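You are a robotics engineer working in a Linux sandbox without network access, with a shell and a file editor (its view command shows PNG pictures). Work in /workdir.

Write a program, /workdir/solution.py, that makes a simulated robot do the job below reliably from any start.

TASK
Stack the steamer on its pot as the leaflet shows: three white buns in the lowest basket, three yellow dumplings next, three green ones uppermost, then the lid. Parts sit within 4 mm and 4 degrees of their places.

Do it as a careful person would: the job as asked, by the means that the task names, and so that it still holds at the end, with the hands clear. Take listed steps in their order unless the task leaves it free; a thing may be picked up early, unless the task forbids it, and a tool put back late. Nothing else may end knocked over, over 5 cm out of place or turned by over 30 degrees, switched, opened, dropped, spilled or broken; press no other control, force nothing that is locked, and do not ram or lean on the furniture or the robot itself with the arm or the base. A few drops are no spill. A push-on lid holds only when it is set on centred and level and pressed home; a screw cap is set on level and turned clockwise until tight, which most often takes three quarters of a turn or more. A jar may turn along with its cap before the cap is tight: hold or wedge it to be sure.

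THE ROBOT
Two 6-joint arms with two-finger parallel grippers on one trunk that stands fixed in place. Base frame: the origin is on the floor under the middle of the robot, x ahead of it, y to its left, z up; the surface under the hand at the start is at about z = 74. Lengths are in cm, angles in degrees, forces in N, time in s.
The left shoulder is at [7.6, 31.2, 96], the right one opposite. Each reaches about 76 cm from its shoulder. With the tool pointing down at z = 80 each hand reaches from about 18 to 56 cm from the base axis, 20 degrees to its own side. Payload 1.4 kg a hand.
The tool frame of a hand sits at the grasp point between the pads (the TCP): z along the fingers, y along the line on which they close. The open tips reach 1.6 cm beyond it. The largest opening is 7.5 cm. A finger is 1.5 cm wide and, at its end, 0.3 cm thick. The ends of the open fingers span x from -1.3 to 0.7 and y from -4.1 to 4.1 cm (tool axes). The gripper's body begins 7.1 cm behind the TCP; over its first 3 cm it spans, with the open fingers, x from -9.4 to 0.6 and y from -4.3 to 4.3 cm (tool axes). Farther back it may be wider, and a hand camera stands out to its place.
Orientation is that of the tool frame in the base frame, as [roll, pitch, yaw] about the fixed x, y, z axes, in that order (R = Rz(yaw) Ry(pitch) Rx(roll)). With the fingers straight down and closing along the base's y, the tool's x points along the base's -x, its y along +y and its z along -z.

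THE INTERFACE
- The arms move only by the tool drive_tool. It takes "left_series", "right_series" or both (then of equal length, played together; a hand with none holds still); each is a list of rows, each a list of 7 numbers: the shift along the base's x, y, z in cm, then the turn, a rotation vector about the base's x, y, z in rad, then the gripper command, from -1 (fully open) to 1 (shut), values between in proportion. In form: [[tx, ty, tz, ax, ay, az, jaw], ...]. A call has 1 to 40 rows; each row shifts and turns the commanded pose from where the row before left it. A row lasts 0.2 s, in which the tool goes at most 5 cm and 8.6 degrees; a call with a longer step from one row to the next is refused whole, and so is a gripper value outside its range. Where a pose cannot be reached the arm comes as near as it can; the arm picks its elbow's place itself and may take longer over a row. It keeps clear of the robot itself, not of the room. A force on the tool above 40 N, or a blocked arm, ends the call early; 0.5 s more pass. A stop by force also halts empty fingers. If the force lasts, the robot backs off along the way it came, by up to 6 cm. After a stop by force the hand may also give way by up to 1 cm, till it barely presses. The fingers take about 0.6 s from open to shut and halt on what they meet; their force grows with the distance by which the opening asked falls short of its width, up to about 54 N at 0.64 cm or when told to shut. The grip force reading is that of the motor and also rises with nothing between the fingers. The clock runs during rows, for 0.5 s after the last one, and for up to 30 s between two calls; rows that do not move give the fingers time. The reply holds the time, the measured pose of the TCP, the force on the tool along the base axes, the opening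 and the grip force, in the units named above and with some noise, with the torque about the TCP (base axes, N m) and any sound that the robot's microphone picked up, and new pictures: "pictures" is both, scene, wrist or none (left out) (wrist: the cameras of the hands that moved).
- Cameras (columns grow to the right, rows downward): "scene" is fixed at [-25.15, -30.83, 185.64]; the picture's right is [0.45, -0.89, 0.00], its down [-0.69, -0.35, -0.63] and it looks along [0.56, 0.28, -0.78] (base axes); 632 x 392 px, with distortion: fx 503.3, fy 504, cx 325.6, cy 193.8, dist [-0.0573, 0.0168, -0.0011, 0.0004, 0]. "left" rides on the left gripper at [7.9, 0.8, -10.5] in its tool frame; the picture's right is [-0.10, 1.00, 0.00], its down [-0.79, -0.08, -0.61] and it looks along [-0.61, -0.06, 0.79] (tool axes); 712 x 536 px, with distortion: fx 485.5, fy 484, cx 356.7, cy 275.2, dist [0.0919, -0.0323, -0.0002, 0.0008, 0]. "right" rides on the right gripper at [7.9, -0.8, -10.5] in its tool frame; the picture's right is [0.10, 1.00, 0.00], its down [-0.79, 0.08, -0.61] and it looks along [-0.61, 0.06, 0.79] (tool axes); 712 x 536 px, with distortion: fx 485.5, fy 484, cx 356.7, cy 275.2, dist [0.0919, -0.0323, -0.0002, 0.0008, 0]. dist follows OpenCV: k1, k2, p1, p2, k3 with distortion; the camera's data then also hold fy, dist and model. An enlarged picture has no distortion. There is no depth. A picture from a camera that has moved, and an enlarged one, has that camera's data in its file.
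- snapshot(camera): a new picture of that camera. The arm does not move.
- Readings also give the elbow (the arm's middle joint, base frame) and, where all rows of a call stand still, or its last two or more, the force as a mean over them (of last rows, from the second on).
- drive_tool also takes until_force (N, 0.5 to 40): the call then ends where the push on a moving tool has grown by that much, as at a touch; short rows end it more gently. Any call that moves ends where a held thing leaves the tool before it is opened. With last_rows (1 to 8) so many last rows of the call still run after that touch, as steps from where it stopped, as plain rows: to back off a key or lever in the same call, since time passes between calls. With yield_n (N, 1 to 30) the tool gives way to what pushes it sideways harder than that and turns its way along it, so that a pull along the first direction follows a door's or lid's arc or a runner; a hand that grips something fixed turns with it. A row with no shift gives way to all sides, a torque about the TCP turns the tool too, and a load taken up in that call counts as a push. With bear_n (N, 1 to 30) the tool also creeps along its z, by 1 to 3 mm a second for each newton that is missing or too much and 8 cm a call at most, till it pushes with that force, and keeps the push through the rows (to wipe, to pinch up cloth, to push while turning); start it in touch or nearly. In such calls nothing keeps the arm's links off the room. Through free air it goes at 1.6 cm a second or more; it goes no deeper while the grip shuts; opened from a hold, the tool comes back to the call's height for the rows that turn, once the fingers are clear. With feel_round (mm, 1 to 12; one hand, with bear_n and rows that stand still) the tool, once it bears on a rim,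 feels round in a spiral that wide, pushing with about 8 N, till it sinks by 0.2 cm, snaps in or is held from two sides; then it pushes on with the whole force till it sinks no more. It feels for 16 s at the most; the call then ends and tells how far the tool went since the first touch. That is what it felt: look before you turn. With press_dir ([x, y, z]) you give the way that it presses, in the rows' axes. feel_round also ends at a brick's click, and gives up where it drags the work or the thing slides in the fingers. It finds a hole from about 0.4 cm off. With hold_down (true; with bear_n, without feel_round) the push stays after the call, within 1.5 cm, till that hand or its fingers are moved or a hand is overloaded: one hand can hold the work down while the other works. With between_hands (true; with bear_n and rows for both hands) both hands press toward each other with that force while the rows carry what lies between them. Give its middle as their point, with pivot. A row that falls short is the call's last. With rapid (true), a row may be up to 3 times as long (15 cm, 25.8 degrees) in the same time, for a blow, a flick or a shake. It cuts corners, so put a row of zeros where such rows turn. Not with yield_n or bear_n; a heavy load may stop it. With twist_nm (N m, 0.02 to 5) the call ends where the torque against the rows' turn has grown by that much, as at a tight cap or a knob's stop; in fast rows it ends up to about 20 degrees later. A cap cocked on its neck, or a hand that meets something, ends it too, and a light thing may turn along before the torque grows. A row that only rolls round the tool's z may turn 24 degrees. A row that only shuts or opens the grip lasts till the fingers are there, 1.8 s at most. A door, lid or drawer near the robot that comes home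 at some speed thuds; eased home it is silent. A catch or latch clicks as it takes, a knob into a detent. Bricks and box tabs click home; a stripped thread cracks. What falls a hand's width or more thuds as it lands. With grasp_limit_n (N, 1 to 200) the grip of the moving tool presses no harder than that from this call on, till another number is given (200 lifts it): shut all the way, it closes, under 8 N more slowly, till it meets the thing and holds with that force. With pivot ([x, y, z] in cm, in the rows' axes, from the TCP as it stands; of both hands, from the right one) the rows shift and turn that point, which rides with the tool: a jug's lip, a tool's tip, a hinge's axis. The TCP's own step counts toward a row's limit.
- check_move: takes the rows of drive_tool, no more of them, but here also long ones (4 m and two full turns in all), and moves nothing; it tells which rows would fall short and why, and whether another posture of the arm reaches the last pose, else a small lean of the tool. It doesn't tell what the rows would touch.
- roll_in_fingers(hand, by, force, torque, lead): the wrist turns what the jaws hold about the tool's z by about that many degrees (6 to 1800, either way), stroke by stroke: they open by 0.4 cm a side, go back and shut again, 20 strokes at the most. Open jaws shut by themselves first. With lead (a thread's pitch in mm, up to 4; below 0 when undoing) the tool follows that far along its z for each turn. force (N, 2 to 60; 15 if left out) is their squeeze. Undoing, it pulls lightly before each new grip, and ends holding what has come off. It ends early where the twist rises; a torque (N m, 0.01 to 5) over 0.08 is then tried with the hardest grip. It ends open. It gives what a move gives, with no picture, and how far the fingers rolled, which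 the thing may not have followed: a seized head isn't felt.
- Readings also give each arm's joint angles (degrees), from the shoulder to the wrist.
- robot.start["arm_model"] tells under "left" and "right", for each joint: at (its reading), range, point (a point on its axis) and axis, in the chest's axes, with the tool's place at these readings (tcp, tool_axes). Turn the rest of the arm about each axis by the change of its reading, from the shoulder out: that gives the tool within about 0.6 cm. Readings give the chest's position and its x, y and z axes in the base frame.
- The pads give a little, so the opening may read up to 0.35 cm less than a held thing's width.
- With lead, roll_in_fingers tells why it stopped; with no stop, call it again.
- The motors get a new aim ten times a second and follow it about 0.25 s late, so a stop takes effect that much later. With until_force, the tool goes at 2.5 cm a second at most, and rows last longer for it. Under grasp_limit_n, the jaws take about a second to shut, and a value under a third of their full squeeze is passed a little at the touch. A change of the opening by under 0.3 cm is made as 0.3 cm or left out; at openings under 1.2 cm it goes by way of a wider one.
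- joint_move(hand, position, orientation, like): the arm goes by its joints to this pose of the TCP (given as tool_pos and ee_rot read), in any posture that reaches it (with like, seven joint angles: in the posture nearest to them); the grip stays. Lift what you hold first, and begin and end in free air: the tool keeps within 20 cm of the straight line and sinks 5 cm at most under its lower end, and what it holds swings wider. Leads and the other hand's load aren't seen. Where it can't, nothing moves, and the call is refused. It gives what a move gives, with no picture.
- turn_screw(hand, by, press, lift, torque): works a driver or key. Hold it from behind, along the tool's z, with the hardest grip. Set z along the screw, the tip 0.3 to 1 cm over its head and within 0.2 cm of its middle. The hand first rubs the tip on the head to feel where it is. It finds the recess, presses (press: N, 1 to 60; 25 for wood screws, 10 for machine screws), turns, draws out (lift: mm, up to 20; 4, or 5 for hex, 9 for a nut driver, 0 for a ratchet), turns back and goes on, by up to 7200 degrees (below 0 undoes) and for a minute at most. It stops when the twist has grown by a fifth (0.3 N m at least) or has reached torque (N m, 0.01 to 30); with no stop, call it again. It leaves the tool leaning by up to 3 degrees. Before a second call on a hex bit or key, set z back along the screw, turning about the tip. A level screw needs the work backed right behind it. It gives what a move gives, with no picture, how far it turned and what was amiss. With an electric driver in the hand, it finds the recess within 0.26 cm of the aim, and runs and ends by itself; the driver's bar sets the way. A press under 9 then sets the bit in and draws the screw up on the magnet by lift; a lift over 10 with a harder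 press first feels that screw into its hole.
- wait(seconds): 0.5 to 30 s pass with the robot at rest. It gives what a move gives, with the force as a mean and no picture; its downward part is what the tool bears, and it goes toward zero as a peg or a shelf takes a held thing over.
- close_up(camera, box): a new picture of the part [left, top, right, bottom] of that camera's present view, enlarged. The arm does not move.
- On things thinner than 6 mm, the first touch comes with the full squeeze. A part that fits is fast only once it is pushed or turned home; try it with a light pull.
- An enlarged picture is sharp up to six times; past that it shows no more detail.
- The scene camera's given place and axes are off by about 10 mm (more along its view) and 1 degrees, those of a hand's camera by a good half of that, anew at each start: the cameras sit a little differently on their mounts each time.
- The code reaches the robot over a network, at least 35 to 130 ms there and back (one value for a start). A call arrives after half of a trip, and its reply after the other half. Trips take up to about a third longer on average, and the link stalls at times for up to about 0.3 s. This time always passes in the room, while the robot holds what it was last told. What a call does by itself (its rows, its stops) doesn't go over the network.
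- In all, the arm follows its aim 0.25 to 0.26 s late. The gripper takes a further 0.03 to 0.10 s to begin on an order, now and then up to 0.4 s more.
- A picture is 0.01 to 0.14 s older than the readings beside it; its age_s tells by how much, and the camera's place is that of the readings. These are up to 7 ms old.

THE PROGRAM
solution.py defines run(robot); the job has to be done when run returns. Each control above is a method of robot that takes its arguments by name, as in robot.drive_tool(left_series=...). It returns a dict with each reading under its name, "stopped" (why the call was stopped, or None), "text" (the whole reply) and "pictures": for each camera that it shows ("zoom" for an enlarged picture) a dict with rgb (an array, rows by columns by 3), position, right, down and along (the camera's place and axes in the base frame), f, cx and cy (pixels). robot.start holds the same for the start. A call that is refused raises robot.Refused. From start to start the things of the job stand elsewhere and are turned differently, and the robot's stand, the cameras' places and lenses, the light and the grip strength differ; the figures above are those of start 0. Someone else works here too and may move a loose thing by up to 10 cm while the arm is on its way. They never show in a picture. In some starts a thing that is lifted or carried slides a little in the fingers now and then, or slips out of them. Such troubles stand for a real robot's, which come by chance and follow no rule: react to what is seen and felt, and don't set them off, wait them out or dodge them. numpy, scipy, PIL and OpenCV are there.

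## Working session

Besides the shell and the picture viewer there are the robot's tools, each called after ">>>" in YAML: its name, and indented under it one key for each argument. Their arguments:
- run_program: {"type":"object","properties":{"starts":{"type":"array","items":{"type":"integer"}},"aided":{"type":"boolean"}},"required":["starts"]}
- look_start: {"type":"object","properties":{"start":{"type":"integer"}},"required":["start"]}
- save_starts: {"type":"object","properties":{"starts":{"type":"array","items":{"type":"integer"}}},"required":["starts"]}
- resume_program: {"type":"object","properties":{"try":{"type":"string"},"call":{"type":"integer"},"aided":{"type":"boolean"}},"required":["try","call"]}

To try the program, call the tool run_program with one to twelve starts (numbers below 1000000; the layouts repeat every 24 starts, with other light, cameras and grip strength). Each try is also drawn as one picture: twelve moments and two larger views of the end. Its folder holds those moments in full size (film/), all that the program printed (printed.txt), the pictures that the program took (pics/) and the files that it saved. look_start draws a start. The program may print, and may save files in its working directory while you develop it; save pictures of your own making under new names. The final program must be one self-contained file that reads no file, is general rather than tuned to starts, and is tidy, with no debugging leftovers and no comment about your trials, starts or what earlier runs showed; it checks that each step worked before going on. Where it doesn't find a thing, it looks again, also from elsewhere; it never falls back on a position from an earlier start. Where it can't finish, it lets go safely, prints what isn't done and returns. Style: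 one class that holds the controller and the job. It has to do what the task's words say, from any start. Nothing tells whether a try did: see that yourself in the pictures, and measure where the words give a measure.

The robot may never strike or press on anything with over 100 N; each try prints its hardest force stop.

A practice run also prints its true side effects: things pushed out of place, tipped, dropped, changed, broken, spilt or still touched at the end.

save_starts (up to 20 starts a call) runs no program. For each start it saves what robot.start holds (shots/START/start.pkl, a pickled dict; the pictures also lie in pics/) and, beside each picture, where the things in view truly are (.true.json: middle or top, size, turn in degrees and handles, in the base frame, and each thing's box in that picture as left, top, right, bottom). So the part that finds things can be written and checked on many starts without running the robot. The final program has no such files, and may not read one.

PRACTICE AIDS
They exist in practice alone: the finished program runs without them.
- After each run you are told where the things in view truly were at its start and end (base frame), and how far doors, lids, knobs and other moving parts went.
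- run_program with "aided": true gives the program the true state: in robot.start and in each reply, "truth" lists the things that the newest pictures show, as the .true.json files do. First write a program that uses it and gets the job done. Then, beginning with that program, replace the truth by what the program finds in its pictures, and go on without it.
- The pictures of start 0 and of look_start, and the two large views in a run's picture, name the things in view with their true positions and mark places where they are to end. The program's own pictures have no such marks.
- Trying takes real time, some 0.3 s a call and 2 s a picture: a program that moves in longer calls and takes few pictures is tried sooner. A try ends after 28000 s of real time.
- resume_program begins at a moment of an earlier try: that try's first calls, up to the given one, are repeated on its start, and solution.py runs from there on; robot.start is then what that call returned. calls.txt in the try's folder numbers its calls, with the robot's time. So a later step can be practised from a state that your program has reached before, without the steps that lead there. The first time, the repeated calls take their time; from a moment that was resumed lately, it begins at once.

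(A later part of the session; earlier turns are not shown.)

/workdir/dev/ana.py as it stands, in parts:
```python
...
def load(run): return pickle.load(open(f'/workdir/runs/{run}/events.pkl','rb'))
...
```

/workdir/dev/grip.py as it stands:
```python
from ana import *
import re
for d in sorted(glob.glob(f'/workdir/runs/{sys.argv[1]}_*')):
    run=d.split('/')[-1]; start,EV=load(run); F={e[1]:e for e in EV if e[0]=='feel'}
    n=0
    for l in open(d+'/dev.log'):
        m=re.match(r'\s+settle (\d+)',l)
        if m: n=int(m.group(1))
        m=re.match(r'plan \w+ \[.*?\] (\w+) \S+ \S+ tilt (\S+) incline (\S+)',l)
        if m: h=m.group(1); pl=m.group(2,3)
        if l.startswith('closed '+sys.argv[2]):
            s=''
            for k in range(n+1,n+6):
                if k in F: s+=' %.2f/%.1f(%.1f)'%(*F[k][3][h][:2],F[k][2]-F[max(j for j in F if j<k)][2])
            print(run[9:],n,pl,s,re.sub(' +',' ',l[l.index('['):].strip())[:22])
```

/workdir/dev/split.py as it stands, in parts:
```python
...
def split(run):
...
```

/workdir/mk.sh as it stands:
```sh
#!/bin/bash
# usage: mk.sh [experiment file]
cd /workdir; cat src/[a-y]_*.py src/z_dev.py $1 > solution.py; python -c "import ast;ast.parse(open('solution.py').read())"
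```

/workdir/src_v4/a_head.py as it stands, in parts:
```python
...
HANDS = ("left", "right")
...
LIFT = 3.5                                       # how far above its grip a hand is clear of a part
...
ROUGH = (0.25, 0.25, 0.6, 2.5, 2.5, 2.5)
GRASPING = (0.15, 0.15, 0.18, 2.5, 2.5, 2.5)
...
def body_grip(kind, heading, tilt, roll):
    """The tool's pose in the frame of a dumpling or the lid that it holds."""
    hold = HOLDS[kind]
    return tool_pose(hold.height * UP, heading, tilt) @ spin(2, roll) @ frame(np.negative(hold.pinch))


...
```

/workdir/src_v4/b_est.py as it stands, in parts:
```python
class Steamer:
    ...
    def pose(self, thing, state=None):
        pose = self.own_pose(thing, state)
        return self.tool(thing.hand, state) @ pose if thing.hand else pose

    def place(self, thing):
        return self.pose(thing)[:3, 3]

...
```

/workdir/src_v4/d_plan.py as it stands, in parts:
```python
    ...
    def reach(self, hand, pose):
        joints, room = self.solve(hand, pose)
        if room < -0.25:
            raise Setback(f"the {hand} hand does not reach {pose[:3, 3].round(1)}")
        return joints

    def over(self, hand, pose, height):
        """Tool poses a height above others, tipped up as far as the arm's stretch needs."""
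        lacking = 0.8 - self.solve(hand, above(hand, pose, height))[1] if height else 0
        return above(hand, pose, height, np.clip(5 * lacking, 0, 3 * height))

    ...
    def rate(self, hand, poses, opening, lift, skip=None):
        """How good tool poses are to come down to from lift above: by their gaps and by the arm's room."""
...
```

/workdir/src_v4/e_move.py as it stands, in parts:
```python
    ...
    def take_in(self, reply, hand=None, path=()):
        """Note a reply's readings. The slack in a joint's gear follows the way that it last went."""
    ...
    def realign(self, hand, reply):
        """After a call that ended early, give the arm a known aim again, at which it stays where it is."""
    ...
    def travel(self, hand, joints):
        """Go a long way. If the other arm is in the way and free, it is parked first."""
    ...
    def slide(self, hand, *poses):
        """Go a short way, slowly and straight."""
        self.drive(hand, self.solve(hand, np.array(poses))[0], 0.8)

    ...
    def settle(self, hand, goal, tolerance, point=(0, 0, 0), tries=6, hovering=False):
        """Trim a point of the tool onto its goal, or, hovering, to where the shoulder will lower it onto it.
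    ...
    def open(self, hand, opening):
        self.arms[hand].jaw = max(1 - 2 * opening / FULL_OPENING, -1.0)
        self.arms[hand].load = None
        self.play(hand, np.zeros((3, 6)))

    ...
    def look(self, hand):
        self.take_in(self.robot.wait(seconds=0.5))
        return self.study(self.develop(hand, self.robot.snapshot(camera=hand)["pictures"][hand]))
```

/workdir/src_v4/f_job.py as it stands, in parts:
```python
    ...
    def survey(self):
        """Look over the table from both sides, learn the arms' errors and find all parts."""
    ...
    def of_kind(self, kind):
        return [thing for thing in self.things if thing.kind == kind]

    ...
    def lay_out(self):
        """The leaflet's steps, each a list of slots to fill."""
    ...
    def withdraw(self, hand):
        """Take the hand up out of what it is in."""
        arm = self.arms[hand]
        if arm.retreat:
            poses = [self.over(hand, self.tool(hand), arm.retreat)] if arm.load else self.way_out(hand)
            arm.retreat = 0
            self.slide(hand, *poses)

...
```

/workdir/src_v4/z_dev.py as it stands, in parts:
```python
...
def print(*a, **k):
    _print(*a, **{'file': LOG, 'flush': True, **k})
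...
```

```bash
cd /workdir/dev; for f in g0.py g1.py g2.py; do echo "== $f"; cat $f | cut -c1-200; done; for f in gr.py gr2.py gr3.py; do echo "== $f"; cat $f | cut -c1-200; done; ls ../runs/02[1-7]*/grips.pkl
```

```text
== g0.py
import numpy as np
def mk(robot):
    out=[]
    def go(w,n=1,**k):
        jaw=max(1-2*w/7.5,-1)
        r=robot.drive_tool(left_series=[[0,0,0,0,0,0,jaw]]*n,**k)
        print('%.2f'%w,n,list(k.values()),'t%.1f'%r['clock'],r['left_gripper_width'],r['left_grip_force'],r['stopped'] or '',end=' | ')
        return r
    return go
== g1.py
import numpy as np
def run(robot):
    def go(w,n=1,d=(0,0,0),**k):
        jaw=max(1-2*w/7.5,-1)
        r=robot.drive_tool(left_series=[[*d,0,0,0,jaw]]*n,**k)
        t=r['clock']-go.t; go.t=r['clock']
        print('%.2f>%.2f/%.1f(%.1f)%s'%(w,r['left_gripper_width'],r['left_grip_force'],t,'!' if r['stopped'] else ''),end=' ')
        return r
    go.t=robot.start['clock']
    go(5.1,1,grasp_limit_n=200); print()
    for i in range(24):
        go(4.1,1); go(4.1,1); go(5.1,1)
        if i%2: print()
== g2.py

def EXPERIMENT(S):
    R = S.robot; out = []; air = []
    group = int(R.start['left_tool_pos'][0] * 100 + R.start['right_tool_pos'][1] * 100) % 2
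    for i in range(20):
        for w, z in ((4.15, 0.02), (4.15, -0.02), (3.2, 0.02), (3.2, -0.02)):
            row = [[0, 0, z, 0, 0, 0, 1 - 2 * w / 7.5]]
            r = R.drive_tool(left_series=row, right_series=row)
            air.append((w, r['clock'], [(r[h + '_gripper_width'], r[h + '_grip_force']) for h in HANDS]))
    pickle.dump(air, open('air.pkl', 'wb'))
    for h in HANDS: S.open(h, 7.5)
    S.lay_out(); S.survey()
    for strategy, thing in zip(('DEF', 'GHI')[group], sorted(S.of_kind('shumai'), key=lambda t: -S.place(t)[1])):
        best = None
        for hand in HANDS:
            grips = body_grip('shumai', np.arange(0, 360, 6.0), 45, 0)
            m = S.rate(hand, S.pose(thing) @ grips, 5.5, LIFT, thing)
            if best is None or m.max() > best[0]: best = m.max(), hand, grips[m.argmax()]
        _, hand, grip = best
        goal = lambda h: S.over(hand, S.pose(thing) @ grip, h)
        S.open(hand, 5.5); S.travel(hand, S.reach(hand, goal(LIFT))); S.look(hand); S.settle(hand, goal(LIFT), ROUGH, tries=3)
        S.slide(hand, goal(0.9)); S.look(hand); S.settle(hand, goal(0), GRASPING, hovering=True); S.settle(hand, goal(0), GRASPING)
        def go(w, rows=((0, 0, 0),), **k):
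            r = R.drive_tool(**{hand + '_series': [[*d, 0, 0, 0, max(1 - 2 * w / 7.5, -1)] for d in rows]}, **k)
            go.r = r
            return (r[hand + '_gripper_width'], r[hand + '_grip_force'], bool(r['stopped']), r['clock'])
        up, down = [(0, 0, 0.02)], [(0, 0, -0.02)]
        for i in range(36):
            c = [go(4.15, grasp_limit_n=200)]
            if strategy == 'D': c += [go(3.4, up), go(3.4, down)]
            if strategy == 'E': c += [go(0, grasp_limit_n=1), go(0, up + down)]
            if strategy == 'F': c += [go(3.75), go(0, grasp_limit_n=1), go(0, up + down)]
            if strategy == 'G': c += [go(3.7, up), go(3.35, down), go(3.35, up + down)]
            if strategy == 'H': c += [go(3.4, grasp_limit_n=1), go(3.4, up + down)]
            if strategy == 'I': c += [go(0, up + down, grasp_limit_n=1), go(0, up + down)]
            out.append((strategy, c))
            if min(x[0] for x in c) < 2.7: break
        go(5.5, grasp_limit_n=200); S.take_in(go.r); S.realign(hand, go.r)
        S.arms[hand].retreat = LIFT; S.withdraw(hand)
        pickle.dump(out, open('grips.pkl', 'wb'))
== gr.py
import pickle,sys,glob
for d in sorted(glob.glob(f'/workdir/runs/{sys.argv[1]}_*')):
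    out=pickle.load(open(d+'/grips.pkl','rb')); print(d)
    for s in sorted({o[0] for o in out}):
        print(' ',s,' '.join('/'.join('%.2f%s'%(x[0],'!'*x[2]) for x in c[1:])+'(%.0f)'%c[-1][1] for k,c in out if k==s))
== gr2.py
import pickle,sys,glob
for d in sorted(glob.glob(f'/workdir/runs/{sys.argv[1]}')):
    out=pickle.load(open(d+'/grips.pkl','rb')); print(d); t=0
    for k,c in out:
        s=''
        for x in c: s+=' %.2f/%4.1f%s(%.1f)'%(x[0],x[1],'!' if x[2] else ' ',x[3]-t); t=x[3]
        if k in sys.argv[2]: print(k,s)
== gr3.py
import pickle,sys,glob,numpy as np
R={}
for d in sorted(glob.glob(f'/workdir/runs/{sys.argv[1]}_*')):
    out=pickle.load(open(d+'/grips.pkl','rb'))
    for s in sorted({o[0] for o in out}):
        C=[c for k,c in out if k==s]
        R.setdefault(s,[]).append(d[-3:].lstrip('rt').ljust(3)+' '.join('%d:%d%s'%(round(c[-1][0]*100)%100 if c[-1][0]>=3 else round(c[-1][0]*100)-300,round(c[-1][1]),'!'*any(x[2] for x in c)) for c i
for s in sorted(R):
    for l in R[s]: print(s,l)
../runs/024_start0/grips.pkl
../runs/024_start11/grips.pkl
../runs/024_start17/grips.pkl
../runs/024_start8/grips.pkl
../runs/025_start0/grips.pkl
../runs/025_start1/grips.pkl
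../runs/025_start10/grips.pkl
../runs/025_start12/grips.pkl
../runs/025_start2/grips.pkl
../runs/025_start3/grips.pkl
../runs/025_start4/grips.pkl
../runs/025_start5/grips.pkl
../runs/025_start6/grips.pkl
../runs/025_start7/grips.pkl
../runs/025_start8/grips.pkl
../runs/025_start9/grips.pkl
```

```bash
cd /workdir/dev; python gr3.py 025 | cut -c1-260; echo; python gr2.py 025_start0 DEFGHI | awk '{c[$1]++; if (c[$1]<=5) print}' | cut -c1-200;  python gr2.py 025_start1 DEFGHI | awk '{c[$1]++; if (c[$1]<=5) print}' | cut -c1-200; cat ../runs/023*/printed.txt | head -14 | cut -c1-200
```

```text
D 0  41:1! 23:2 23:2 26:2! 37:1! 39:0! 41:1! 41:1! 26:1! 37:1! 39:1! 41:1! 41:0! 41:0 41:0 41:0 41:0 41:0 41:0 41:0 41:0 41:0 41:0 41:0 41:0 41:0 41:0 41:0 41:0 41:0 41:0 41:0 41:0 41:0 41:0 41:0
D 3  41:2! 25:2! 38:2! 41:1! 38:0! 38:0 38:0 38:0 38:0 38:0 38:0 38:0 38:0 38:0 38:0 38:0 38:0 38:0 38:0 38:0 38:0 38:0 38:0 38:0 38:0 38:0 38:0 38:0 38:0 38:0 38:0 38:0 38:0 38:0 38:0 38:0
D 6  25:2! 38:1! 30:2 38:0! 38:0 38:0 38:0 38:0 38:0 38:0 38:0 38:0 38:0 38:0 38:0 38:0 38:0 38:0 38:0 38:0 38:0 38:0 38:0 38:0 38:0 38:0 38:0 38:0 38:0 38:0 38:0 38:0 38:0 38:0 38:0 38:0
D 8  40:0 40:1 38:0 38:0 38:0 38:0 38:0 38:0 38:0 38:0 38:0 38:0 38:0 37:0 37:0 37:0 37:0 37:0 37:0 37:0 37:0 35:0 35:0 44:0 44:0 44:0 44:0 44:0 44:0 44:0 42:0 42:0 40:0 40:0 40:0 40:0
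E 0  43:1 45:1 48:0 21:2 43:1 45:1 48:1 12:3 45:1 45:0 6:4 45:0 6:4 21:2 1:5 43:1 45:1 45:1 48:0 6:5 48:1 50:1 19:2 19:2 4:4 45:1 45:1 12:2 43:1 45:1 48:1 17:2 17:3 17:3 48:1 12:3
E 3  50:0 50:1 44:1 44:1 47:1 47:1 50:1 50:1 44:1 10:4 53:1 44:1 44:1 47:1 50:1 25:2 47:1 10:4 44:1 44:1 47:1 50:1 50:1 41:1 7:4 47:1 50:0 50:1 53:1 7:4 50:0 50:1 44:1 44:1 47:1 47:1
E 6  41:1 43:0 43:1 -19:8 33:1 -30:1 17:1 17:1 20:1 12:1 15:1 17:2 20:1 20:1 12:1 15:2 -14:4 -24:5 -17:4 17:1 17:1 20:0 20:0 15:2 17:1 17:1 20:1 20:0 12:1 15:1 17:1 20:1 20:1 12:1 17:0 17:1
E 8  47:0 47:0 13:3 46:1 47:1 47:1 49:1 -25:6 17:1 19:1 20:1 13:2 17:1 19:1 20:1 20:0 13:1 17:1 19:1 20:1 20:1 22:0 24:1 17:1 19:1 20:0 22:1 13:1 17:1 -7:3 24:0 17:1 19:0 -5:3 17:0 19:1
F 0  34:1 37:0 39:1 26:2 12:3 43:1 37:2 39:1 39:2 41:0 32:1 34:1 37:1 39:1 41:1 32:1 34:2 37:0 39:0 4:4 -3:4 41:0 12:3 34:1 37:1 12:3 34:1 -3:5 39:1 6:4 37:0 39:1 41:1 41:1 32:1 -1:4
F 3  41:1 41:1 35:2 38:1 38:1 41:1 35:2 38:1 47:0 41:1 32:2 35:2 38:1 41:1 32:2 35:2 38:1 41:1 32:1 44:0 38:1 47:1 41:1 35:1 35:1 38:1 41:1 32:2 35:2 38:1 41:1 32:1 35:2 38:1 41:1 32:2
F 6  41:1 33:2 35:1 38:1 41:1 33:1 35:1 38:1 41:0 33:1 35:1 38:1 41:1 43:1 22:3 35:1 38:1 48:1 41:1 43:1 35:1 38:1 41:1 43:0 -35:5
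F 8  22:2 35:2 38:2 40:1 42:1 22:3 -7:5 37:1 38:1 38:1 40:1 33:1 35:2 37:1 38:1 40:1 31:1 35:1 37:1 1:4 33:1 -1:4 40:1 40:1 35:1 35:1 1:4 33:2 35:1 2:4 35:1 37:2 38:1 40:1 40:1 35:1
G 1  32:0! 32:0 32:0 32:0 32:0 32:0 32:0 32:0 32:0 32:0 32:0 32:0 32:0 32:0 32:0 32:0 32:0 32:0 32:0 32:0 32:0 32:0 32:0 32:0 32:0 32:0 32:0 32:0 32:0 32:0 32:0 32:0 32:0 32:0 32:0 32:0
G 10 22:1 33:1! 37:1! 37:1! 33:0 33:0 33:0 33:0 33:0 33:0 33:0 33:0 37:0 37:0 37:0 37:0 37:0 37:0 37:0 37:0 37:0 37:0 37:0 37:0 37:0 37:0 37:0 37:0 37:0 37:0 37:0 37:0 37:0 37:0 37:0 37:0
G 12 30:2! 30:2! 23:2! 38:1! 33:0! 33:0 33:1 34:0 34:1 34:1 34:0 36:0 36:0 36:0 36:0 36:0 36:0 36:0 36:0 36:0 36:0 36:0 36:0 36:0 36:0 36:0 36:0 36:0 36:0 36:0 36:0 36:0 36:0 36:0 36:0 36:0
G 2  28:2! 21:2! 35:2! 37:1! 19:3! 28:2! 30:1! 33:2! 36:1! 30:2! 30:2! 35:1! 36:1! 30:2! 26:2! 30:2! 30:2! 28:2! 30:2! 30:2! 35:2! 36:1! 30:2! 30:2! 35:2! 37:1! 30:2! 30:2! 33:1! 36:2! 30:1! 28:2! 21:3! 30:2! 26:2! 39:0!
G 4  20:2 33:1 34:1! 36:1 33:0!
G 5  37:1 30:0! 33:0 33:1 33:0 37:0 37:0 37:0 37:0 37:0 37:0 37:0 37:0 37:0 37:0 37:0 37:0 37:0 37:0 37:0 37:0 37:0 37:0 37:0 37:0 37:0 37:0 37:0 37:0 37:0 37:0 37:0 37:0 37:0 37:0 37:0
G 7  17:2! 23:2! 33:1! 20:2! 27:2 27:2! 27:2! 27:1! 17:2! 23:1! 23:2! 23:2 20:2! 27:2! 27:2! 20:2! 27:2! 17:2! 23:2! 17:2 23:2 23:2 27:1! 17:2 20:2 33:1 37:1 17:2! 27:2 37:0! 37:0 37:0 37:0 37:0 37:0 37:0
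G 9  30:2! 25:2! 36:1! 23:2! 36:2! 38:0 36:0 36:0 36:1 36:0 38:0 38:0 38:1 40:0 40:0 40:0 40:0 40:0 40:0 40:0 40:0 40:0 40:0 40:0 40:0 40:0 32:0 32:0 32:0 34:0 34:0 34:0 34:0 36:0 36:0 36:0
H 1  43:0 41:0! 41:0 41:0 23:0 23:1 43:0 43:0 43:0 43:0 26:1 45:0 26:1 45:0 45:0 45:0 45:0 45:0 45:0 28:0 26:4 43:0 43:0 43:0 23:0 43:0 43:0 43:0 43:0 43:0 43:0 43:0 26:1 45:0 45:0 45:0
H 10 48:0 44:1! 44:0! 44:0 44:0 44:0 44:0 44:0 44:0 44:0 44:0 44:0 44:0 44:0 44:0 44:0 44:0 44:0 44:0 44:0 44:0 44:0 26:0 26:1 44:0 44:0 26:1 48:0 48:0 48:0 26:0 48:0 48:0 48:0 48:0 48:0
H 12 38:0! 23:2 42:0 42:0 42:0 42:0 42:0 42:0 42:0 42:0 42:0 44:0 44:0 23:1 44:0 44:0 44:0 44:0 23:0 25:0 46:0 26:0 46:0 46:0 46:0 46:0 46:0 26:1 28:0 30:0 26:0 46:0 26:0 28:0 50:0 25:1
H 2  32:2 43:1 44:1 39:0! 30:0 42:0 23:1 23:0 44:0 44:0 25:1 28:1 47:0 47:0 28:0 44:0 28:1 50:0 23:1 23:0 44:0 26:1 46:0 46:0 28:0 29:4 37:0 46:0 46:0 46:0 46:0 28:1 47:0 47:0 47:0 47:0
H 4  42:1 46:1 46:1 47:1 49:0 15:2! 46:1 47:0 49:1 50:1 42:1 44:1 46:1 47:1 47:1 34:0! 46:0 46:0 26:1 28:1 30:0 28:4 46:0 26:1 22:1 23:1 42:0 23:0 44:0 44:0 44:0 44:0 44:0 44:0 25:1 46:0
H 5  37:0! 27:0 27:0 50:0 23:0 23:0 43:0 23:0 23:0 43:0 43:0 27:1 46:0 46:0 27:0 27:0 23:2 43:0 43:0 23:0 23:1 23:0 43:0 43:0 43:0 23:1 23:0 46:0 27:0 27:0 27:0 46:0 46:0 27:0 46:0 27:0
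H 7  -36:12!
H 9  32:4! 44:0 44:0 44:0 25:0 46:0 46:0 46:0 46:0 46:0 46:0 46:0 46:0 46:0 46:0 46:0 46:0 46:0 46:0 46:0 46:0 25:0 46:0 46:0 46:0 28:1 23:2 42:0 42:0 42:0 42:0 42:0 42:0 42:0 42:0 23:1
I 1  45:1 48:1 50:0 50:0 8:3 50:1 4:4 45:1 48:0 48:0 23:2 43:1 8:4 21:3 4:4 45:1 48:1 21:3 6:3 48:0 50:1 23:2 19:3 23:2 43:1 45:1 48:1 48:1 23:2 43:1 45:0 48:0 21:2 43:1 45:1 45:1
I 10 15:3 44:1 48:1 48:1 48:0 51:1 3:4 11:4 44:0 7:4 48:1 48:0 51:1 40:1 44:1 48:1 48:1 11:4 40:1 44:0 44:1 48:1 48:1 51:1 26:2 48:1 48:1 48:1 51:1 40:1 44:1 48:1 48:1 48:1 51:0 51:1
I 12 46:1 47:1 47:0 23:2 44:0 6:4 47:1 49:1 15:3 20:3 44:1 46:1 22:3 42:1 6:4 46:1 47:1 22:2 44:1 46:1 47:1 47:0 49:0 23:2 7:4 49:1 14:3 6:4 7:4 22:2 6:4 46:1 47:1 49:1 7:4 23:3
I 2  49:1 8:3 42:1 11:4 43:0 9:4 7:3 36:1 47:1 49:1 -17:15 -23:4 21:1 7:2 21:2 22:1 7:3 21:2 23:1 25:1 26:1 28:1 21:1 23:1 8:2 21:1 7:2 19:2 30:1 7:2 28:1 21:1 7:2 19:2 22:1 7:2
I 4  38:2 14:3 2:4 44:0 46:1 1:4 42:0 42:1 44:1 46:1 20:2 41:0 7:3 2:5 42:1 46:0 46:0 47:0 47:1 -2:5 18:2 6:4 47:1 47:1 15:3 46:1 47:1 47:1 23:2 46:1 46:1 47:0 49:0 33:9 47:1 49:0
I 5  7:4 46:0 46:0 -19:5 0:4 43:1 17:2 14:3 0:4 14:3 -23:6 20:2 4:3 7:3 30:0 30:1 7:3 17:1 20:1 23:1 23:2 10:3 30:1 23:1 7:3 20:1 0:3 23:1 23:1 27:1 20:2 20:1 23:1 23:1 17:2 20:0
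I 7  14:3 0:4 14:2 0:4 0:4 14:2 0:4 14:2 0:4 14:3 0:5 14:2 -19:6 4:3 17:1 20:1 4:3 23:1 17:1 20:1 23:1 7:2 30:1 20:1 23:1 17:2 20:2 20:1 23:1 17:2 20:1 20:1 23:1 23:1 17:2 20:1
I 9  44:1 7:4 7:4 13:3 44:1 46:1 49:1 49:1 23:2 46:1 15:3 46:1 46:1 -10:5 7:3 30:1 9:3 2:4 4:3 28:2 7:4 32:1 9:3 9:3 15:3 4:4 11:2 40:0 15:2 30:1 15:2 7:3 30:1 40:1 -42:4

/workdir/runs/025_start0
D  4.09/ 0.1 (180.3) 3.41/ 1.2 (1.0) 3.41/ 0.6!(0.6)
D  4.11/ 0.0 (1.0) 3.23/ 1.3 (1.2) 3.23/ 1.8 (0.9)
D  4.14/ 0.0 (0.8) 3.23/ 1.4 (1.2) 3.23/ 1.8 (0.9)
D  4.14/ 0.0 (1.0) 3.26/ 1.6!(1.0) 3.26/ 1.5 (0.8)
D  4.16/ 0.1 (1.0) 3.37/ 0.8!(1.1) 3.37/ 1.2 (0.8)
E  4.11/ 0.2 (19.0) 3.43/ 0.8 (1.2) 3.43/ 1.3 (1.1)
E  4.14/ 0.1 (1.0) 3.45/ 1.2 (1.2) 3.45/ 0.9 (1.1)
E  4.16/ 0.0 (1.0) 3.45/ 0.7 (1.2) 3.48/ 0.4 (1.1)
E  4.18/ 0.1 (0.8) 3.30/ 5.4 (1.0) 3.21/ 2.3 (1.0)
E  4.11/ 0.1 (1.3) 3.43/ 0.9 (1.2) 3.43/ 0.8 (1.0)
F  4.14/ 0.0 (18.9) 3.74/ 0.0 (1.4) 3.34/ 1.2 (1.0) 3.34/ 0.8 (1.0)
F  4.16/ 0.1 (1.4) 3.74/ 0.0 (1.1) 3.37/ 0.6 (0.8) 3.37/ 0.5 (1.0)
F  4.18/ 0.1 (1.5) 3.76/ 0.0 (0.8) 3.39/ 0.9 (1.0) 3.39/ 0.9 (1.1)
F  4.18/ 0.1 (1.2) 3.78/ 0.0 (1.0) 3.26/ 0.7 (1.8) 3.26/ 1.8 (1.0)
F  4.16/ 0.2 (1.5) 3.76/ 0.1 (0.8) 3.12/ 2.8 (1.6) 3.12/ 3.1 (1.1)
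/workdir/runs/025_start1
G  4.09/ 0.1 (176.8) 3.70/ 0.0 (1.0) 3.41/ 0.1!(1.6) 3.32/ 0.0 (1.5)
G  4.11/ 0.2 (0.8) 3.72/ 0.0 (1.0) 3.32/ 0.0 (0.8) 3.32/ 0.0 (0.9)
G  4.11/ 0.0 (1.0) 3.72/ 0.0 (1.0) 3.32/ 0.0 (1.3) 3.32/ 0.0 (1.0)
G  4.11/ 0.0 (1.0) 3.72/ 0.1 (1.0) 3.32/ 0.2 (0.8) 3.32/ 0.0 (1.0)
G  4.11/ 0.0 (1.0) 3.72/ 0.0 (0.8) 3.32/ 0.0 (1.3) 3.32/ 0.1 (1.0)
H  4.14/ 0.1 (27.6) 3.43/ 0.6 (1.2) 3.43/ 0.5 (1.0)
H  4.14/ 0.1 (1.0) 3.45/ 1.4 (1.2) 3.41/ 0.2!(1.2)
H  4.11/ 0.1 (0.8) 3.41/ 0.0 (1.0) 3.41/ 0.1 (1.0)
H  4.11/ 0.1 (1.0) 3.41/ 0.0 (1.0) 3.41/ 0.1 (1.0)
H  4.11/ 0.0 (1.0) 3.23/ 0.6 (1.2) 3.23/ 0.4 (1.0)
I  4.16/ 0.0 (29.4) 3.45/ 0.5 (1.4) 3.45/ 0.8 (1.0)
I  4.16/ 0.1 (1.0) 3.48/ 0.6 (1.4) 3.48/ 0.8 (0.9)
I  4.18/ 0.0 (1.0) 3.48/ 1.1 (1.4) 3.50/ 0.5 (1.0)
I  4.18/ 0.0 (1.0) 3.50/ 0.3 (1.4) 3.50/ 0.3 (1.0)
I  4.20/ 0.1 (0.8) 3.10/ 4.3 (1.9) 3.08/ 3.1 (1.0)
6.8>6.84/0.0(1.6) 
7.5>7.46/0.1(1.0) 0>0.00/20.3(5.4) w>0.00/20.3(1.1) w>0.00/20.8(1.2) w>0.00/21.7(1.1) w>0.00/20.9(1.1) w>0.00/19.7(1.1) w>0.00/20.4(1.1) w>0.00/20.2(1.2) 
7.5>7.50/0.1(1.2) 0>0.00/0.0(5.4) w>0.00/0.1(1.1) w>0.00/0.1(1.1) w>0.00/0.1(1.1) w>0.00/0.0(1.1) w>0.00/0.1(1.2) w>0.00/0.0(1.1) w>0.00/0.0(1.1) 
7.5>7.50/0.1(1.2) 0>0.00/11.4(5.6) w>0.00/11.3(1.2) w>0.00/11.4(1.0) w>0.00/11.3(1.2) w>0.00/11.2(1.1) w>0.00/10.8(1.2) w>0.00/11.1(1.1) w>0.00/11.6(1.1) 
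5.1>5.08/0.0(1.2) 
4.15>4.18/0.0(1.0) w>4.18/0.0(1.1) w>4.18/0.1(1.2) 5.1>5.08/0.1(1.0) 
4.15>4.18/0.1(1.0) w>4.18/0.1(1.2) w>4.18/0.1(1.1) 5.1>5.08/0.1(1.0) 
4.15>4.18/0.2(1.1) w>4.18/0.1(1.1) w>4.18/0.0(1.1) 5.1>5.08/0.0(1.0) 
4.15>4.18/0.1(1.0) w>4.18/0.1(1.2) w>4.18/0.1(1.1) 5.1>5.08/0.0(1.0) 
4.15>4.18/0.1(1.1) w>4.18/0.0(1.1) w>4.18/0.0(1.1) 5.1>5.08/0.0(1.0) 
4.15>4.18/0.0(1.1) w>4.18/0.0(1.1) w>4.18/0.0(1.2) 5.1>5.08/0.0(1.0) 
4.15>4.18/0.1(1.0) w>4.18/0.2(1.1) w>4.18/0.1(1.1) 5.1>5.08/0.0(1.1) 
4.15>4.18/0.1(0.8) w>4.18/0.0(1.1) w>4.18/0.1(1.1) 5.1>5.08/0.0(1.0) 
4.15>4.18/0.1(1.1) w>4.18/0.0(1.1) w>4.18/0.0(1.1) 5.1>5.08/0.0(1.0) 
```

```bash
cd /workdir/dev; python gr4.py 028 | cut -c1-230; python grip.py 029 shumai | cut -c1-100; grep -h -i "broken" ../runs/02[05-9]*/printed.txt | head
```

```text
a 0  sh1 319:4 319:4 319:4 306:5 304:5
a 15 sh1 319:2>286[S0.4] 294:6 322:3[OUT] 300:5 300:6 319:4 316:3 314:4 314:4 302:6 302:5 308:5 316:4 314:3
a 16 sh1 317:3 317:4 315:4 315:4 323:3 300:5 315:3 302:5 305:4 315:3 315:4 300:5
a 19 sh2 322:3 322:3 318:4 318:4 317:3 317:4 317:3 315:4 307:4 317:3 317:4 315:4 315:4 315:4
a 2  sh2 298:4 316:4>304 301:5 298:6 294:5 308:4 295:5 302:4 300:5 298:5 297:6 314:3 300:5 298:5
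a 3  sh1 0:7[S3.4]
a 6  sh0 330:3 320:4 320:4 317:4 317:4 315:3 315:4 322:3 320:4 317:3 317:3 317:4
a 7  sh2 323:3 317:3>248[S0.9] 267:4
a 8  sh1 319:4 304:5 322:3 320:3 319:3 320:4 320:4 319:4 320:4 320:4 319:4 319:3 319:4 322:4
b 0  sh2 354:1>319 341:1>326[S0.8] 330:2>295[S1.2] 310:1 312:2[OUT] 284:3 315:1[OUT] 308:1 308:1 310:1>275[S1.4] 308:2>273[S0.7] 315:1>277[S1.3] 310:1>277
b 1  sh1 334:2[OUT] 348:1[OUT] 339:1 341:1 343:1 345:1 345:1 348:1[OUT] 315:3 319:3 341:1>299 304:4 345:1[OUT] 348:0[OUT]
b 10 sh1 337:2 340:2 351:2 337:2 322:3 337:2>263[S1.2] 266:1
b 15 sh2 356:1>322 353:1[OUT] 347:1 333:2 339:2 333:2 336:2 333:2 336:2 347:1 322:4>288[S0.8]
b 16 sh2 345:1[OUT] 340:1[OUT] 338:1[OUT] 342:1[OUT] 342:1[OUT] 310:4 340:1[OUT] 315:2 338:1 340:1 342:1 288:18 305:3 302:3
b 19 sh0 347:1 350:1[OUT] 347:2 370:0>331 344:2 346:1 331:2 344:2 347:1 333:2 354:1 346:2 330:2 342:2
b 2  sh0 286:5 337:1>300[S1.4] 342:1[OUT] 337:1>270[S1.6] 342:1>294[S1.4]
b 3  sh2 356:1[OUT] 344:1 347:1>310 344:2[OUT] 344:1[OUT] 322:2 316:3 338:1 341:1 344:1 319:3 341:1>307[S1.5] 341:1>264[S1.1] 298:1
b 5  sh1 333:2 317:3 330:2 343:1>307 340:1>290[S0.6] 340:1[OUT] 337:1[OUT] 340:2>271[S1.5] 320:2>267[S0.7] 277:1 277:1>254[S1.1] 277:1 244:5
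b 7  sh0 330:1 333:2 346:1>300[S1.5] 304:2 300:4 340:1[OUT] 271:3
b 8  sh2 337:2[OUT] 346:1[S0.5] 340:1>295 338:2>263[S0.6] 310:1[OUT] 290:2 311:1 317:1[OUT] 315:1>299 311:2 283:3 277:4 310:2 313:2>272
c 0  sh0 308:5 308:5 317:4 326:3 317:4 317:4 326:3 323:3 321:3 328:3>312[S0.4] 321:4 319:4 319:3 319:3
c 1  sh2 326:3 317:4 321:3 319:4 317:4 317:4 315:4 321:3 319:3 317:3 315:3 321:3 319:4 317:4
c 10 sh2 318:4 326:3 318:4 315:4 315:4 315:4 322:3 318:3 318:3 315:4 322:2 318:3 318:4
c 15 sh0 314:3 322:3>258[S0.7] 294:3>280 291:3 291:5 286:5 272:6
c 16 sh0 320:3 325:2>285 240:16
c 3  sh0 316:3>254 285:3>257 282:2 288:3>264 288:3>229[S0.7] 242:5
c 5  sh2 304:4 314:3 320:3>277[S1.6] 290:5 294:5 297:5 294:6 297:5 290:7 314:3 297:5 290:7 290:6 294:5
c 6  sh1 330:3 328:4 309:6 320:4 320:4 328:3 320:4 317:4 317:3 317:4 325:3 322:3 322:4 330:3
c 8  sh0 322:4 319:4 313:5 331:3 317:5 331:3>292[S1.0] 320:4[OUT] 313:3>230[S0.4] 257:4
d 1  sh0 348:1 332:2 310:5 328:2 332:3 345:1[OUT] 312:4 321:3 319:4 341:2[OUT] 339:2>299[S1.4]
d 10 sh0 303:5 348:1>315 329:2 340:1 303:6 326:3 333:2 329:2 344:1 303:5 296:1 315:3 318:2 300:5
d 19 sh1 312:5 314:5 314:5 312:4 346:1 293:10 304:3 290:5 306:3 320:2
d 2  sh1 335:2[OUT] 344:1[OUT] 333:2[OUT]
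d 5  sh0 337:2 350:1[OUT] 323:4 356:2[OUT] 337:2>320 343:2[OUT]
d 6  sh2 312:5 346:1 333:2 346:1 330:2 343:2 320:3
d 7  sh1 337:2>320 337:2>300[S0.4] 346:1[OUT] 333:2>294[S0.9]
1 315 ('54.0', '0.0')  3.28/2.1(2.3) 2.97/5.4(0.8) 2.97/6.0(0.8) 2.97/5.2(1.1) [ 0.1 -0.01 0.1 -0.14
1 345 ('54.0', '0.0')  2.97/8.1(2.6) 2.93/5.9(0.8) 2.93/5.8(0.8) 2.93/5.8(1.0) [ 0.02 0.01 0.03 -0.3
1 377 ('36.0', '-9.0')  3.39/5.1(2.2) 3.32/2.9(0.8) 3.32/3.2(0.7) 3.32/2.8(1.1) [ 0.29 -0.09 0.23 -0
1 405 ('36.0', '-9.0')  3.21/3.9(2.4) 3.21/4.2(0.8) 3.21/4.5(1.1) 3.21/3.6(2.7) [-0.14 0.08 -0.04 0.
14 310 ('54.0', '0.0')  3.15/11.0(2.6) 2.95/5.8(0.8) 2.95/5.3(0.8) 2.95/5.4(1.1) [-0.1 0.01 -0.08 -0
14 343 ('57.0', '0.0')  3.27/2.0(2.4) 2.95/5.3(0.8) 2.95/5.4(0.8) 2.95/5.4(1.1) [-0.11 -0.06 -0.07 -
14 381 ('36.0', '-5.0')  3.20/9.3(2.4) 3.08/3.9(0.8) 3.08/4.1(0.7) 3.08/4.2(1.1) [-0.26 0.04 0.07 1.
2 257 ('51.0', '0.0')  3.04/6.9(2.6) 3.00/4.3(0.7) 3.00/4.4(0.8) 3.00/4.1(1.1) [-0.19 0.15 -0.01 -1.
2 289 ('54.0', '0.0')  3.28/9.7(2.4) 3.04/4.2(0.8) 3.04/4.5(0.7) 3.04/4.4(1.1) [ 0.07 -0.08 0.07 -0.
2 321 ('36.0', '-5.0')  3.36/2.2(2.2) 3.02/4.0(0.8) 3.02/3.8(0.8) 3.02/3.7(1.0) [ 0.01 -0.11 0.12 -0
20 258 ('51.0', '0.0')  3.14/9.5(2.6) 2.94/5.6(0.8) 2.94/5.5(0.8) 2.94/5.6(1.1) [-0.03 0.01 0.03 -0.
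20 288 ('51.0', '0.0')  3.00/4.9(2.6) 2.97/4.5(0.8) 2.97/4.8(1.1) 2.97/4.3(2.8) [ 0.08 -0.05 0.1 -0.
20 324 ('36.0', '-5.0')  3.25/9.8(2.6) 3.08/4.7(0.8) 3.08/4.6(0.8) 3.08/4.8(1.1) [-0.07 -0.09 -0.04 
21 260 ('54.0', '0.0')  3.09/4.3(2.4) 3.09/4.0(0.8) 3.09/3.4(1.1) 3.09/3.6(2.8) [-0.01 0.02 -0.11 0.
21 292 ('54.0', '0.0')  3.13/9.1(2.6) 2.96/5.3(0.8) 2.96/5.7(0.9) 2.96/5.8(1.1) [ 0.17 -0.06 0.27 0.
21 333 ('36.0', '-5.0')  3.20/4.4(2.5) 3.16/3.7(0.8) 3.16/3.4(0.8) 3.16/3.6(1.2) [ 0.04 0. 0.18 -0.0
22 253 ('54.0', '0.0')  3.19/6.9(2.3) 3.11/3.5(0.8) 3.11/3.0(0.7) 3.11/2.9(1.1) [-0.04 0.05 -0.17 0.
22 284 ('54.0', '0.0')  3.25/3.1(2.2) 2.94/5.5(0.7) 2.94/6.2(0.8) 2.94/5.9(1.0) [ 0.03 0.12 0.21 -0.
22 320 ('36.0', '-9.0')  3.39/5.7(2.2) 3.33/3.0(0.7) 3.33/2.8(0.8) 3.33/2.5(1.0) [ 0.06 0.08 0.02 1.
22 351 ('36.0', '-9.0')  3.28/11.5(2.3) 3.14/3.9(0.8) 3.14/3.7(0.8) 3.14/4.1(1.0) [-0.27 0.16 -0.27 
23 278 ('54.0', '0.0')  3.12/5.6(2.4) 3.09/3.8(0.7) 3.09/3.2(1.1) 3.09/4.1(2.8) [-0.01 0.11 -0.03 0.
23 312 ('54.0', '0.0')  3.07/7.3(2.4) 2.99/4.6(0.7) 2.99/4.1(0.8) 2.99/3.6(1.1) [ 0.14 0.17 0.23 0.0
23 348 ('36.0', '-9.0')  3.41/5.2(2.2) 3.35/2.8(0.7) 3.35/3.0(0.8) 3.35/2.6(1.1) [-0.04 0.08 -0.08 0
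3 261 ('54.0', '0.0')  3.25/2.1(2.4) 2.98/5.7(0.8) 2.98/5.3(0.8) 2.98/6.1(1.1) [ 0.09 0.06 0.28 -0.4
3 295 ('57.0', '0.0')  3.04/9.4(2.6) 2.94/5.1(0.8) 2.94/5.2(0.8) 2.94/4.6(1.1) [ 0.05 -0.03 -0.05 -0
3 328 ('36.0', '-9.0')  3.35/3.3(2.2) 3.01/5.3(0.8) 3.01/5.1(0.8) 3.01/4.5(1.1) [ 0.1 -0.12 0.37 -0.
4 270 ('54.0', '0.0')  3.12/5.2(2.4) 3.09/3.5(0.7) 3.09/3.7(1.1) 3.09/3.2(2.7) [-0.22 -0.16 -0.07 -1
4 301 ('51.0', '0.0')  3.06/5.7(2.6) 3.02/4.8(0.7) 3.02/4.5(0.8) 3.02/4.8(1.0) [-0.1 -0.12 -0. 0.18 
4 330 ('36.0', '-5.0')  3.17/5.7(2.4) 3.12/4.6(0.7) 3.12/3.6(0.8) 3.12/4.3(1.0) [-0. 0.06 -0.06 0.55
5 329 ('54.0', '0.0')  3.10/12.3(2.6) 2.94/5.3(0.9) 2.94/5.7(0.8) 2.94/5.7(1.1) [ 0.02 -0.07 0.06 0.
5 361 ('51.0', '0.0')  3.23/2.6(2.4) 2.94/6.0(0.9) 2.94/5.8(0.8) 2.94/6.0(1.2) [ 0.16 -0.07 0.04 -0.
5 400 ('36.0', '-9.0')  3.37/10.0(2.4) 3.17/4.5(0.8) 3.17/4.8(0.9) 3.17/4.3(1.1) [ 0.07 -0.13 -0.04 
7 320 ('51.0', '0.0')  3.27/2.5(2.4) 2.97/5.2(0.7) 2.97/5.1(0.8) 2.97/5.6(1.1) [-0.13 0.09 -0. 0.47 
7 350 ('51.0', '0.0')  3.27/2.2(2.3) 2.94/4.4(0.8) 2.94/5.4(0.8) 2.94/5.3(1.1) [-0.05 0.06 -0.16 0.3
7 380 ('33.0', '-4.0')  3.27/9.6(2.4) 3.14/2.6(0.8) 3.14/2.8(0.8) 3.14/3.1(1.1) [ 0.2 -0.04 0.08 0.2
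9 384 ('51.0', '0.0')  3.13/5.9(2.4) 3.07/3.1(0.9) 3.07/3.3(0.8) 3.07/3.2(1.1) [0.11 0.01 0.08 0.19 
9 414 ('51.0', '0.0')  3.25/1.6(2.4) 2.94/5.3(0.9) 2.94/4.9(0.8) 2.94/5.3(1.1) [ 0.02 -0.01 0.03 1.0
9 443 ('36.0', '-5.0')  3.28/5.4(2.2) 3.21/3.2(0.8) 3.21/4.1(0.9) 3.21/3.5(1.1) [ 0.01 -0. 0.03 0.19
```

```bash
cd /workdir/dev; python grip.py 029 bun | cut -c1-100;  python grip.py 020 bun | awk '{print $(NF-5), $(NF-4)}' | tr '\n' ';' | cut -c1-1500
```

```text
1 98 ('54.0', '0.0')  5.15/0.0(1.5) 4.05/8.8(1.2) 3.92/2.8(0.8) 3.92/3.5(0.8) 3.92/3.4(1.1) [ 0.03 -
1 136 ('51.0', '0.0')  5.10/0.0(1.4) 4.07/2.9(1.2) 4.05/1.9(0.8) 4.05/1.3(1.1) [-0.02 0.01 0.12 -0.4
1 173 ('36.0', '-14.0')  5.02/0.4(2.2) 4.44/1.2(1.0) 4.44/1.8(0.8) 4.44/1.5(1.1) [ 0.42 -0.23 0.32 -
1 216 ('33.0', '-13.0')  4.97/0.0(1.2) 3.96/5.3(1.8) 3.94/3.3(0.8) 3.94/3.2(1.1) [-0.04 0.01 0.03 0.
14 101 ('54.0', '0.0')  5.28/0.0(1.6) 4.30/0.6(1.4) 3.85/3.8(1.3) 3.85/4.1(0.7) 3.85/3.7(1.1) [ 0.07
14 139 ('51.0', '0.0')  5.10/0.5(1.5) 3.95/5.8(1.3) 3.88/3.0(0.8) 3.88/3.0(0.8) 3.88/2.7(1.1) [ 0.23
14 172 ('33.0', '-9.0')  5.05/0.1(1.6) 4.15/3.6(1.2) 4.10/2.2(0.9) 4.10/2.3(0.8) 4.10/2.5(1.0) [ 0.2
14 224 ('51.0', '0.0')  5.08/0.1(1.1) 4.17/5.1(1.2) 4.10/2.0(0.8) 4.10/1.6(0.8) 4.10/1.9(1.1) [ 0.04
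2 98 ('54.0', '0.0')  5.08/0.1(1.6) 4.10/5.2(1.1) 4.03/1.5(0.8) 4.03/2.1(0.8) 4.03/1.9(1.1) [-0.17 -
2 132 ('51.0', '6.0')  4.93/0.1(1.6) 3.92/2.9(1.6) 3.93/3.2(0.8) 3.93/3.3(1.1) [-0.01 0.05 -0.02 1.3
2 165 ('30.0', '-8.0')  5.03/0.1(2.2) 4.40/2.4(1.0) 3.77/12.5(1.3) 3.67/5.2(1.3) 3.67/5.9(0.8) [-0.1
20 100 ('48.0', '0.0')  5.15/0.0(1.6) 4.14/4.2(1.2) 4.09/1.7(0.8) 4.09/1.7(0.8) 4.09/2.0(1.1) [-0.13
20 135 ('51.0', '6.0')  5.18/0.2(1.6) 4.34/1.0(1.1) 3.89/3.8(1.3) 3.92/3.9(0.8) 3.92/4.0(1.1) [ 0.2 
20 171 ('30.0', '-8.0')  5.01/0.1(2.2) 4.28/3.1(1.0) 4.26/1.9(0.8) 4.26/2.0(1.1) [-0.06 0.09 -0.01 0
21 100 ('54.0', '0.0')  5.07/0.0(1.8) 4.08/4.5(1.2) 4.05/2.0(0.9) 4.05/2.2(1.1) [ 0.19 -0.02 0.1 0.0
21 135 ('51.0', '0.0')  5.10/0.0(1.5) 4.15/7.6(1.2) 4.05/2.2(0.8) 4.05/2.0(0.8) 4.05/2.3(1.2) [-0.08
21 173 ('30.0', '-8.0')  5.00/0.1(1.7) 3.91/4.9(1.7) 3.88/4.6(0.8) 3.88/4.2(1.1) [ 0.1 -0. -0.04 0.1
22 97 ('51.0', '0.0')  5.10/0.1(1.6) 4.20/9.2(1.1) 4.06/1.9(0.8) 4.06/1.9(0.7) 4.06/1.9(1.1) [-0.02 
22 131 ('51.0', '0.0')  5.10/0.1(1.3) 4.09/3.3(1.2) 4.06/2.2(0.7) 4.06/2.0(1.1) [-0.09 -0.08 -0.13 -
22 167 ('33.0', '-9.0')  5.15/0.1(1.4) 4.23/7.3(1.2) 4.12/3.0(0.7) 4.12/2.8(0.7) 4.12/2.2(1.1) [ 0.1
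23 104 ('54.0', '0.0')  5.10/0.1(1.8) 4.08/4.4(1.2) 4.06/1.8(0.8) 4.06/1.7(1.0) [-0.03 -0.03 -0.05 -
23 145 ('48.0', '0.0')  5.10/0.0(1.4) 4.08/3.8(1.1) 4.03/2.4(0.8) 4.03/2.0(0.8) 4.03/2.3(1.1) [-0.03
23 187 ('36.0', '-14.0')  4.89/0.0(2.5) 4.21/5.3(1.5) 4.16/3.5(0.8) 4.16/2.8(0.8) 4.16/2.7(1.1) [-0.
3 100 ('54.0', '0.0')  5.12/0.1(1.6) 4.06/2.9(1.2) 4.06/1.9(0.8) 4.06/1.7(1.1) [-0.04 0.02 -0.08 0.5
3 134 ('54.0', '0.0')  5.12/0.1(1.4) 4.28/11.7(1.2) 4.06/2.1(0.8) 4.06/2.2(0.8) 4.06/2.1(1.2) [-0.05
3 168 ('33.0', '-9.0')  4.96/0.1(1.6) 4.25/4.7(1.0) 4.19/2.3(0.8) 4.19/1.8(0.8) 4.19/2.0(1.1) [-0.01
4 95 ('54.0', '0.0')  5.09/0.1(1.5) 3.94/12.6(1.6) 3.65/4.4(0.7) 3.65/5.2(0.7) 3.65/5.1(1.1) [ 0.16 
4 136 ('51.0', '0.0')  5.10/0.1(1.4) 4.22/11.4(1.1) 4.05/1.3(0.8) 4.05/2.2(0.7) 4.05/1.6(1.1) [-0.06
4 174 ('30.0', '-8.0')  5.15/0.1(1.4) 4.18/5.6(1.1) 4.10/2.8(0.7) 4.10/1.8(0.8) 4.10/2.3(1.0) [-0.05
5 145 ('54.0', '0.0')  5.12/0.1(1.9) 4.16/2.2(1.2) 3.70/4.4(1.4) 3.70/4.6(0.8) 3.70/5.2(1.1) [-0.05 
5 180 ('57.0', '0.0')  5.12/0.1(1.5) 4.22/5.3(1.0) 4.12/1.4(0.9) 4.12/1.6(0.8) 4.12/1.5(1.1) [ 0.13 
5 219 ('30.0', '-8.0')  4.98/0.1(1.4) 4.16/7.7(1.2) 4.06/2.3(0.8) 4.03/2.2(0.8) 4.03/2.4(1.2) [ 0.36
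7 149 ('54.0', '0.0')  5.08/0.1(1.6) 4.06/2.3(1.2) 4.03/2.7(0.9) 4.03/2.1(1.1) [ 0.13 -0.05 -0.01 0.
7 182 ('45.0', '0.0')  5.05/0.0(2.2) 4.12/8.3(1.2) 3.99/2.6(0.8) 3.99/2.2(0.7) 3.99/2.6(1.1) [-0.11 
7 231 ('30.0', '-4.0')  4.98/0.1(2.2) 3.89/6.9(1.9) 3.86/4.4(0.8) 3.86/3.6(1.0) [ 0.1 -0.04 0.01 0.2
9 169 ('54.0', '0.0')  5.06/0.0(1.6) 4.01/2.3(1.2) 4.01/2.4(0.8) 4.01/2.4(1.1) [-0.11 0. -0.18 0.31 
9 202 ('54.0', '0.0')  5.10/0.0(1.4) 4.09/4.5(1.2) 4.05/1.9(0.8) 4.05/1.4(0.8) 4.05/2.0(1.2) [-0.04 
9 237 ('33.0', '-4.0')  5.00/0.0(2.2) 4.33/1.1(1.2) 3.86/4.1(1.4) 3.86/3.9(0.8) 3.86/3.6(1.1) [ 0.13
9 288 ('30.0', '-8.0')  4.96/0.1(1.7) 4.20/10.3(1.4) 4.03/3.0(0.8) 4.03/3.1(0.8) 4.03/2.6(1.1) [ 0.0
[ 0.1;4.05/2.0(0.9) 4.05/2.3(1.1);4.20/1.9(1.1) [;3.96/1.9(0.8) 3.96/1.8(1.1);4.03/2.6(0.8) 4.03/2.0(1.1);4.11/2.4(1.1) [;4.03/2.3(1.1) [;3.74/3.5(1.1) [;4.09/2.4(1.0) [0.06;4.02/2.3(0.7) 4.02/2.3(1.1);3.73/3.8(0.7) 3.73/4.3(1.1);3.90/4.0(0.7) 3.90/4.6(1.1);3.89/3.3(1.1) [;[ 0.21;4.06/2.6(1.1) [;4.05/2.0(1.0) [;3.88/2.6(0.8) 3.88/2.5(1.0);4.20/1.5(1.1) [;4.03/2.5(0.8) 4.03/2.6(1.1);4.05/1.9(0.8) 4.05/1.9(1.1);3.98/2.4(1.1) [;4.02/2.2(1.1) [;4.06/1.2(1.2) [0.19;4.06/2.1(1.1) [;3.82/3.2(1.2) [;4.29/1.0(1.3) [;4.06/2.3(1.1) [;4.11/2.0(1.1) [;3.72/3.9(0.8) 3.72/4.3(1.1);4.08/3.1(1.1) [-0.14;[ 0.;3.82/3.2(1.1) [;4.01/2.8(1.0) [-0.13;
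```

```bash
cd /workdir/dev; cat > g4.py <<'E'

def EXPERIMENT(S):
    R = S.robot; out = []
    group = int(R.start['left_tool_pos'][0] * 100 + R.start['right_tool_pos'][1] * 100) % 6
    S.lay_out(); S.survey()
    for i, thing in enumerate(sorted(S.of_kind('green'), key=lambda t: -S.place(t)[1])):
        best = None
        for hand in HANDS:
            grips = body_grip('green', np.arange(0, 360, 6.0), 45, 0)
            m = S.rate(hand, S.pose(thing) @ grips, 6.3, LIFT, thing)
            if best is None or m.max() > best[0]: best = m.max(), hand, grips[m.argmax()]
        _, hand, grip = best
        goal = lambda h: S.over(hand, S.pose(thing) @ grip, h)
        S.open(hand, 6.3); S.travel(hand, S.reach(hand, goal(LIFT))); S.look(hand); S.settle(hand, goal(LIFT), ROUGH, tries=3)
        S.slide(hand, goal(0.9)); S.look(hand); S.settle(hand, goal(0), GRASPING, hovering=True); S.settle(hand, goal(0), GRASPING)
        def go(w, n=1, **k):
            r = R.drive_tool(**{hand + '_series': [[0, 0, 0, 0, 0, 0, max(1 - 2 * w / 7.5, -1)]] * n}, **k)
            go.r = r
            return (r[hand + '_gripper_width'], r[hand + '_grip_force'], bool(r['stopped']), r['clock'])
        for k in range(36):
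            strategy = 'ABCD'[(k + i) % 4]
            start, limit, rows = dict(A=(4.5, 2, 14), B=(6.2, 2, 18), C=(6.2, 3, 18), D=(5.3, 1, 18))[strategy]
            c = [go(start + S.random.uniform(-.2, .2), 3)]
            c += [go(0, rows, grasp_limit_n=limit), go(0, 1)]
            out.append((strategy, c, i))
            if min(x[0] for x in c) < 2.7: break
        go(6.3, 3); S.take_in(go.r); S.realign(hand, go.r)
        S.arms[hand].jaw = 1 - 2 * 6.3 / 7.5
        S.arms[hand].retreat = LIFT; S.withdraw(hand)
        pickle.dump(out, open('grips.pkl', 'wb'))
E
cat > gr5.py <<'E'
import pickle,sys,glob,numpy as np
R={}
for d in sorted(glob.glob(f'/workdir/runs/{sys.argv[1]}_*')):
    out=pickle.load(open(d+'/grips.pkl','rb'))
    for i in range(3):
        C=[(s,c) for s,c,j in out if j==i]
        print(d.split('start')[1].ljust(2),i,' '.join('%s%d:%d%s%s'%(s,round(c[-1][0]*100),round(c[-1][1]),'!'*any(x[2] for x in c),'~'*(abs(c[-1][0]-c[-2][0])>.05)) for s,c in C))
        for s,c in C: R.setdefault(s,[]).append(c[-1][1])
for s in sorted(R): print(s,len(R[s]),np.percentile(R[s],[0,5,25,50,75,95,100]).round(1))
E
cd ..; ./mk.sh dev/g4.py
```

```text
(no output)
```

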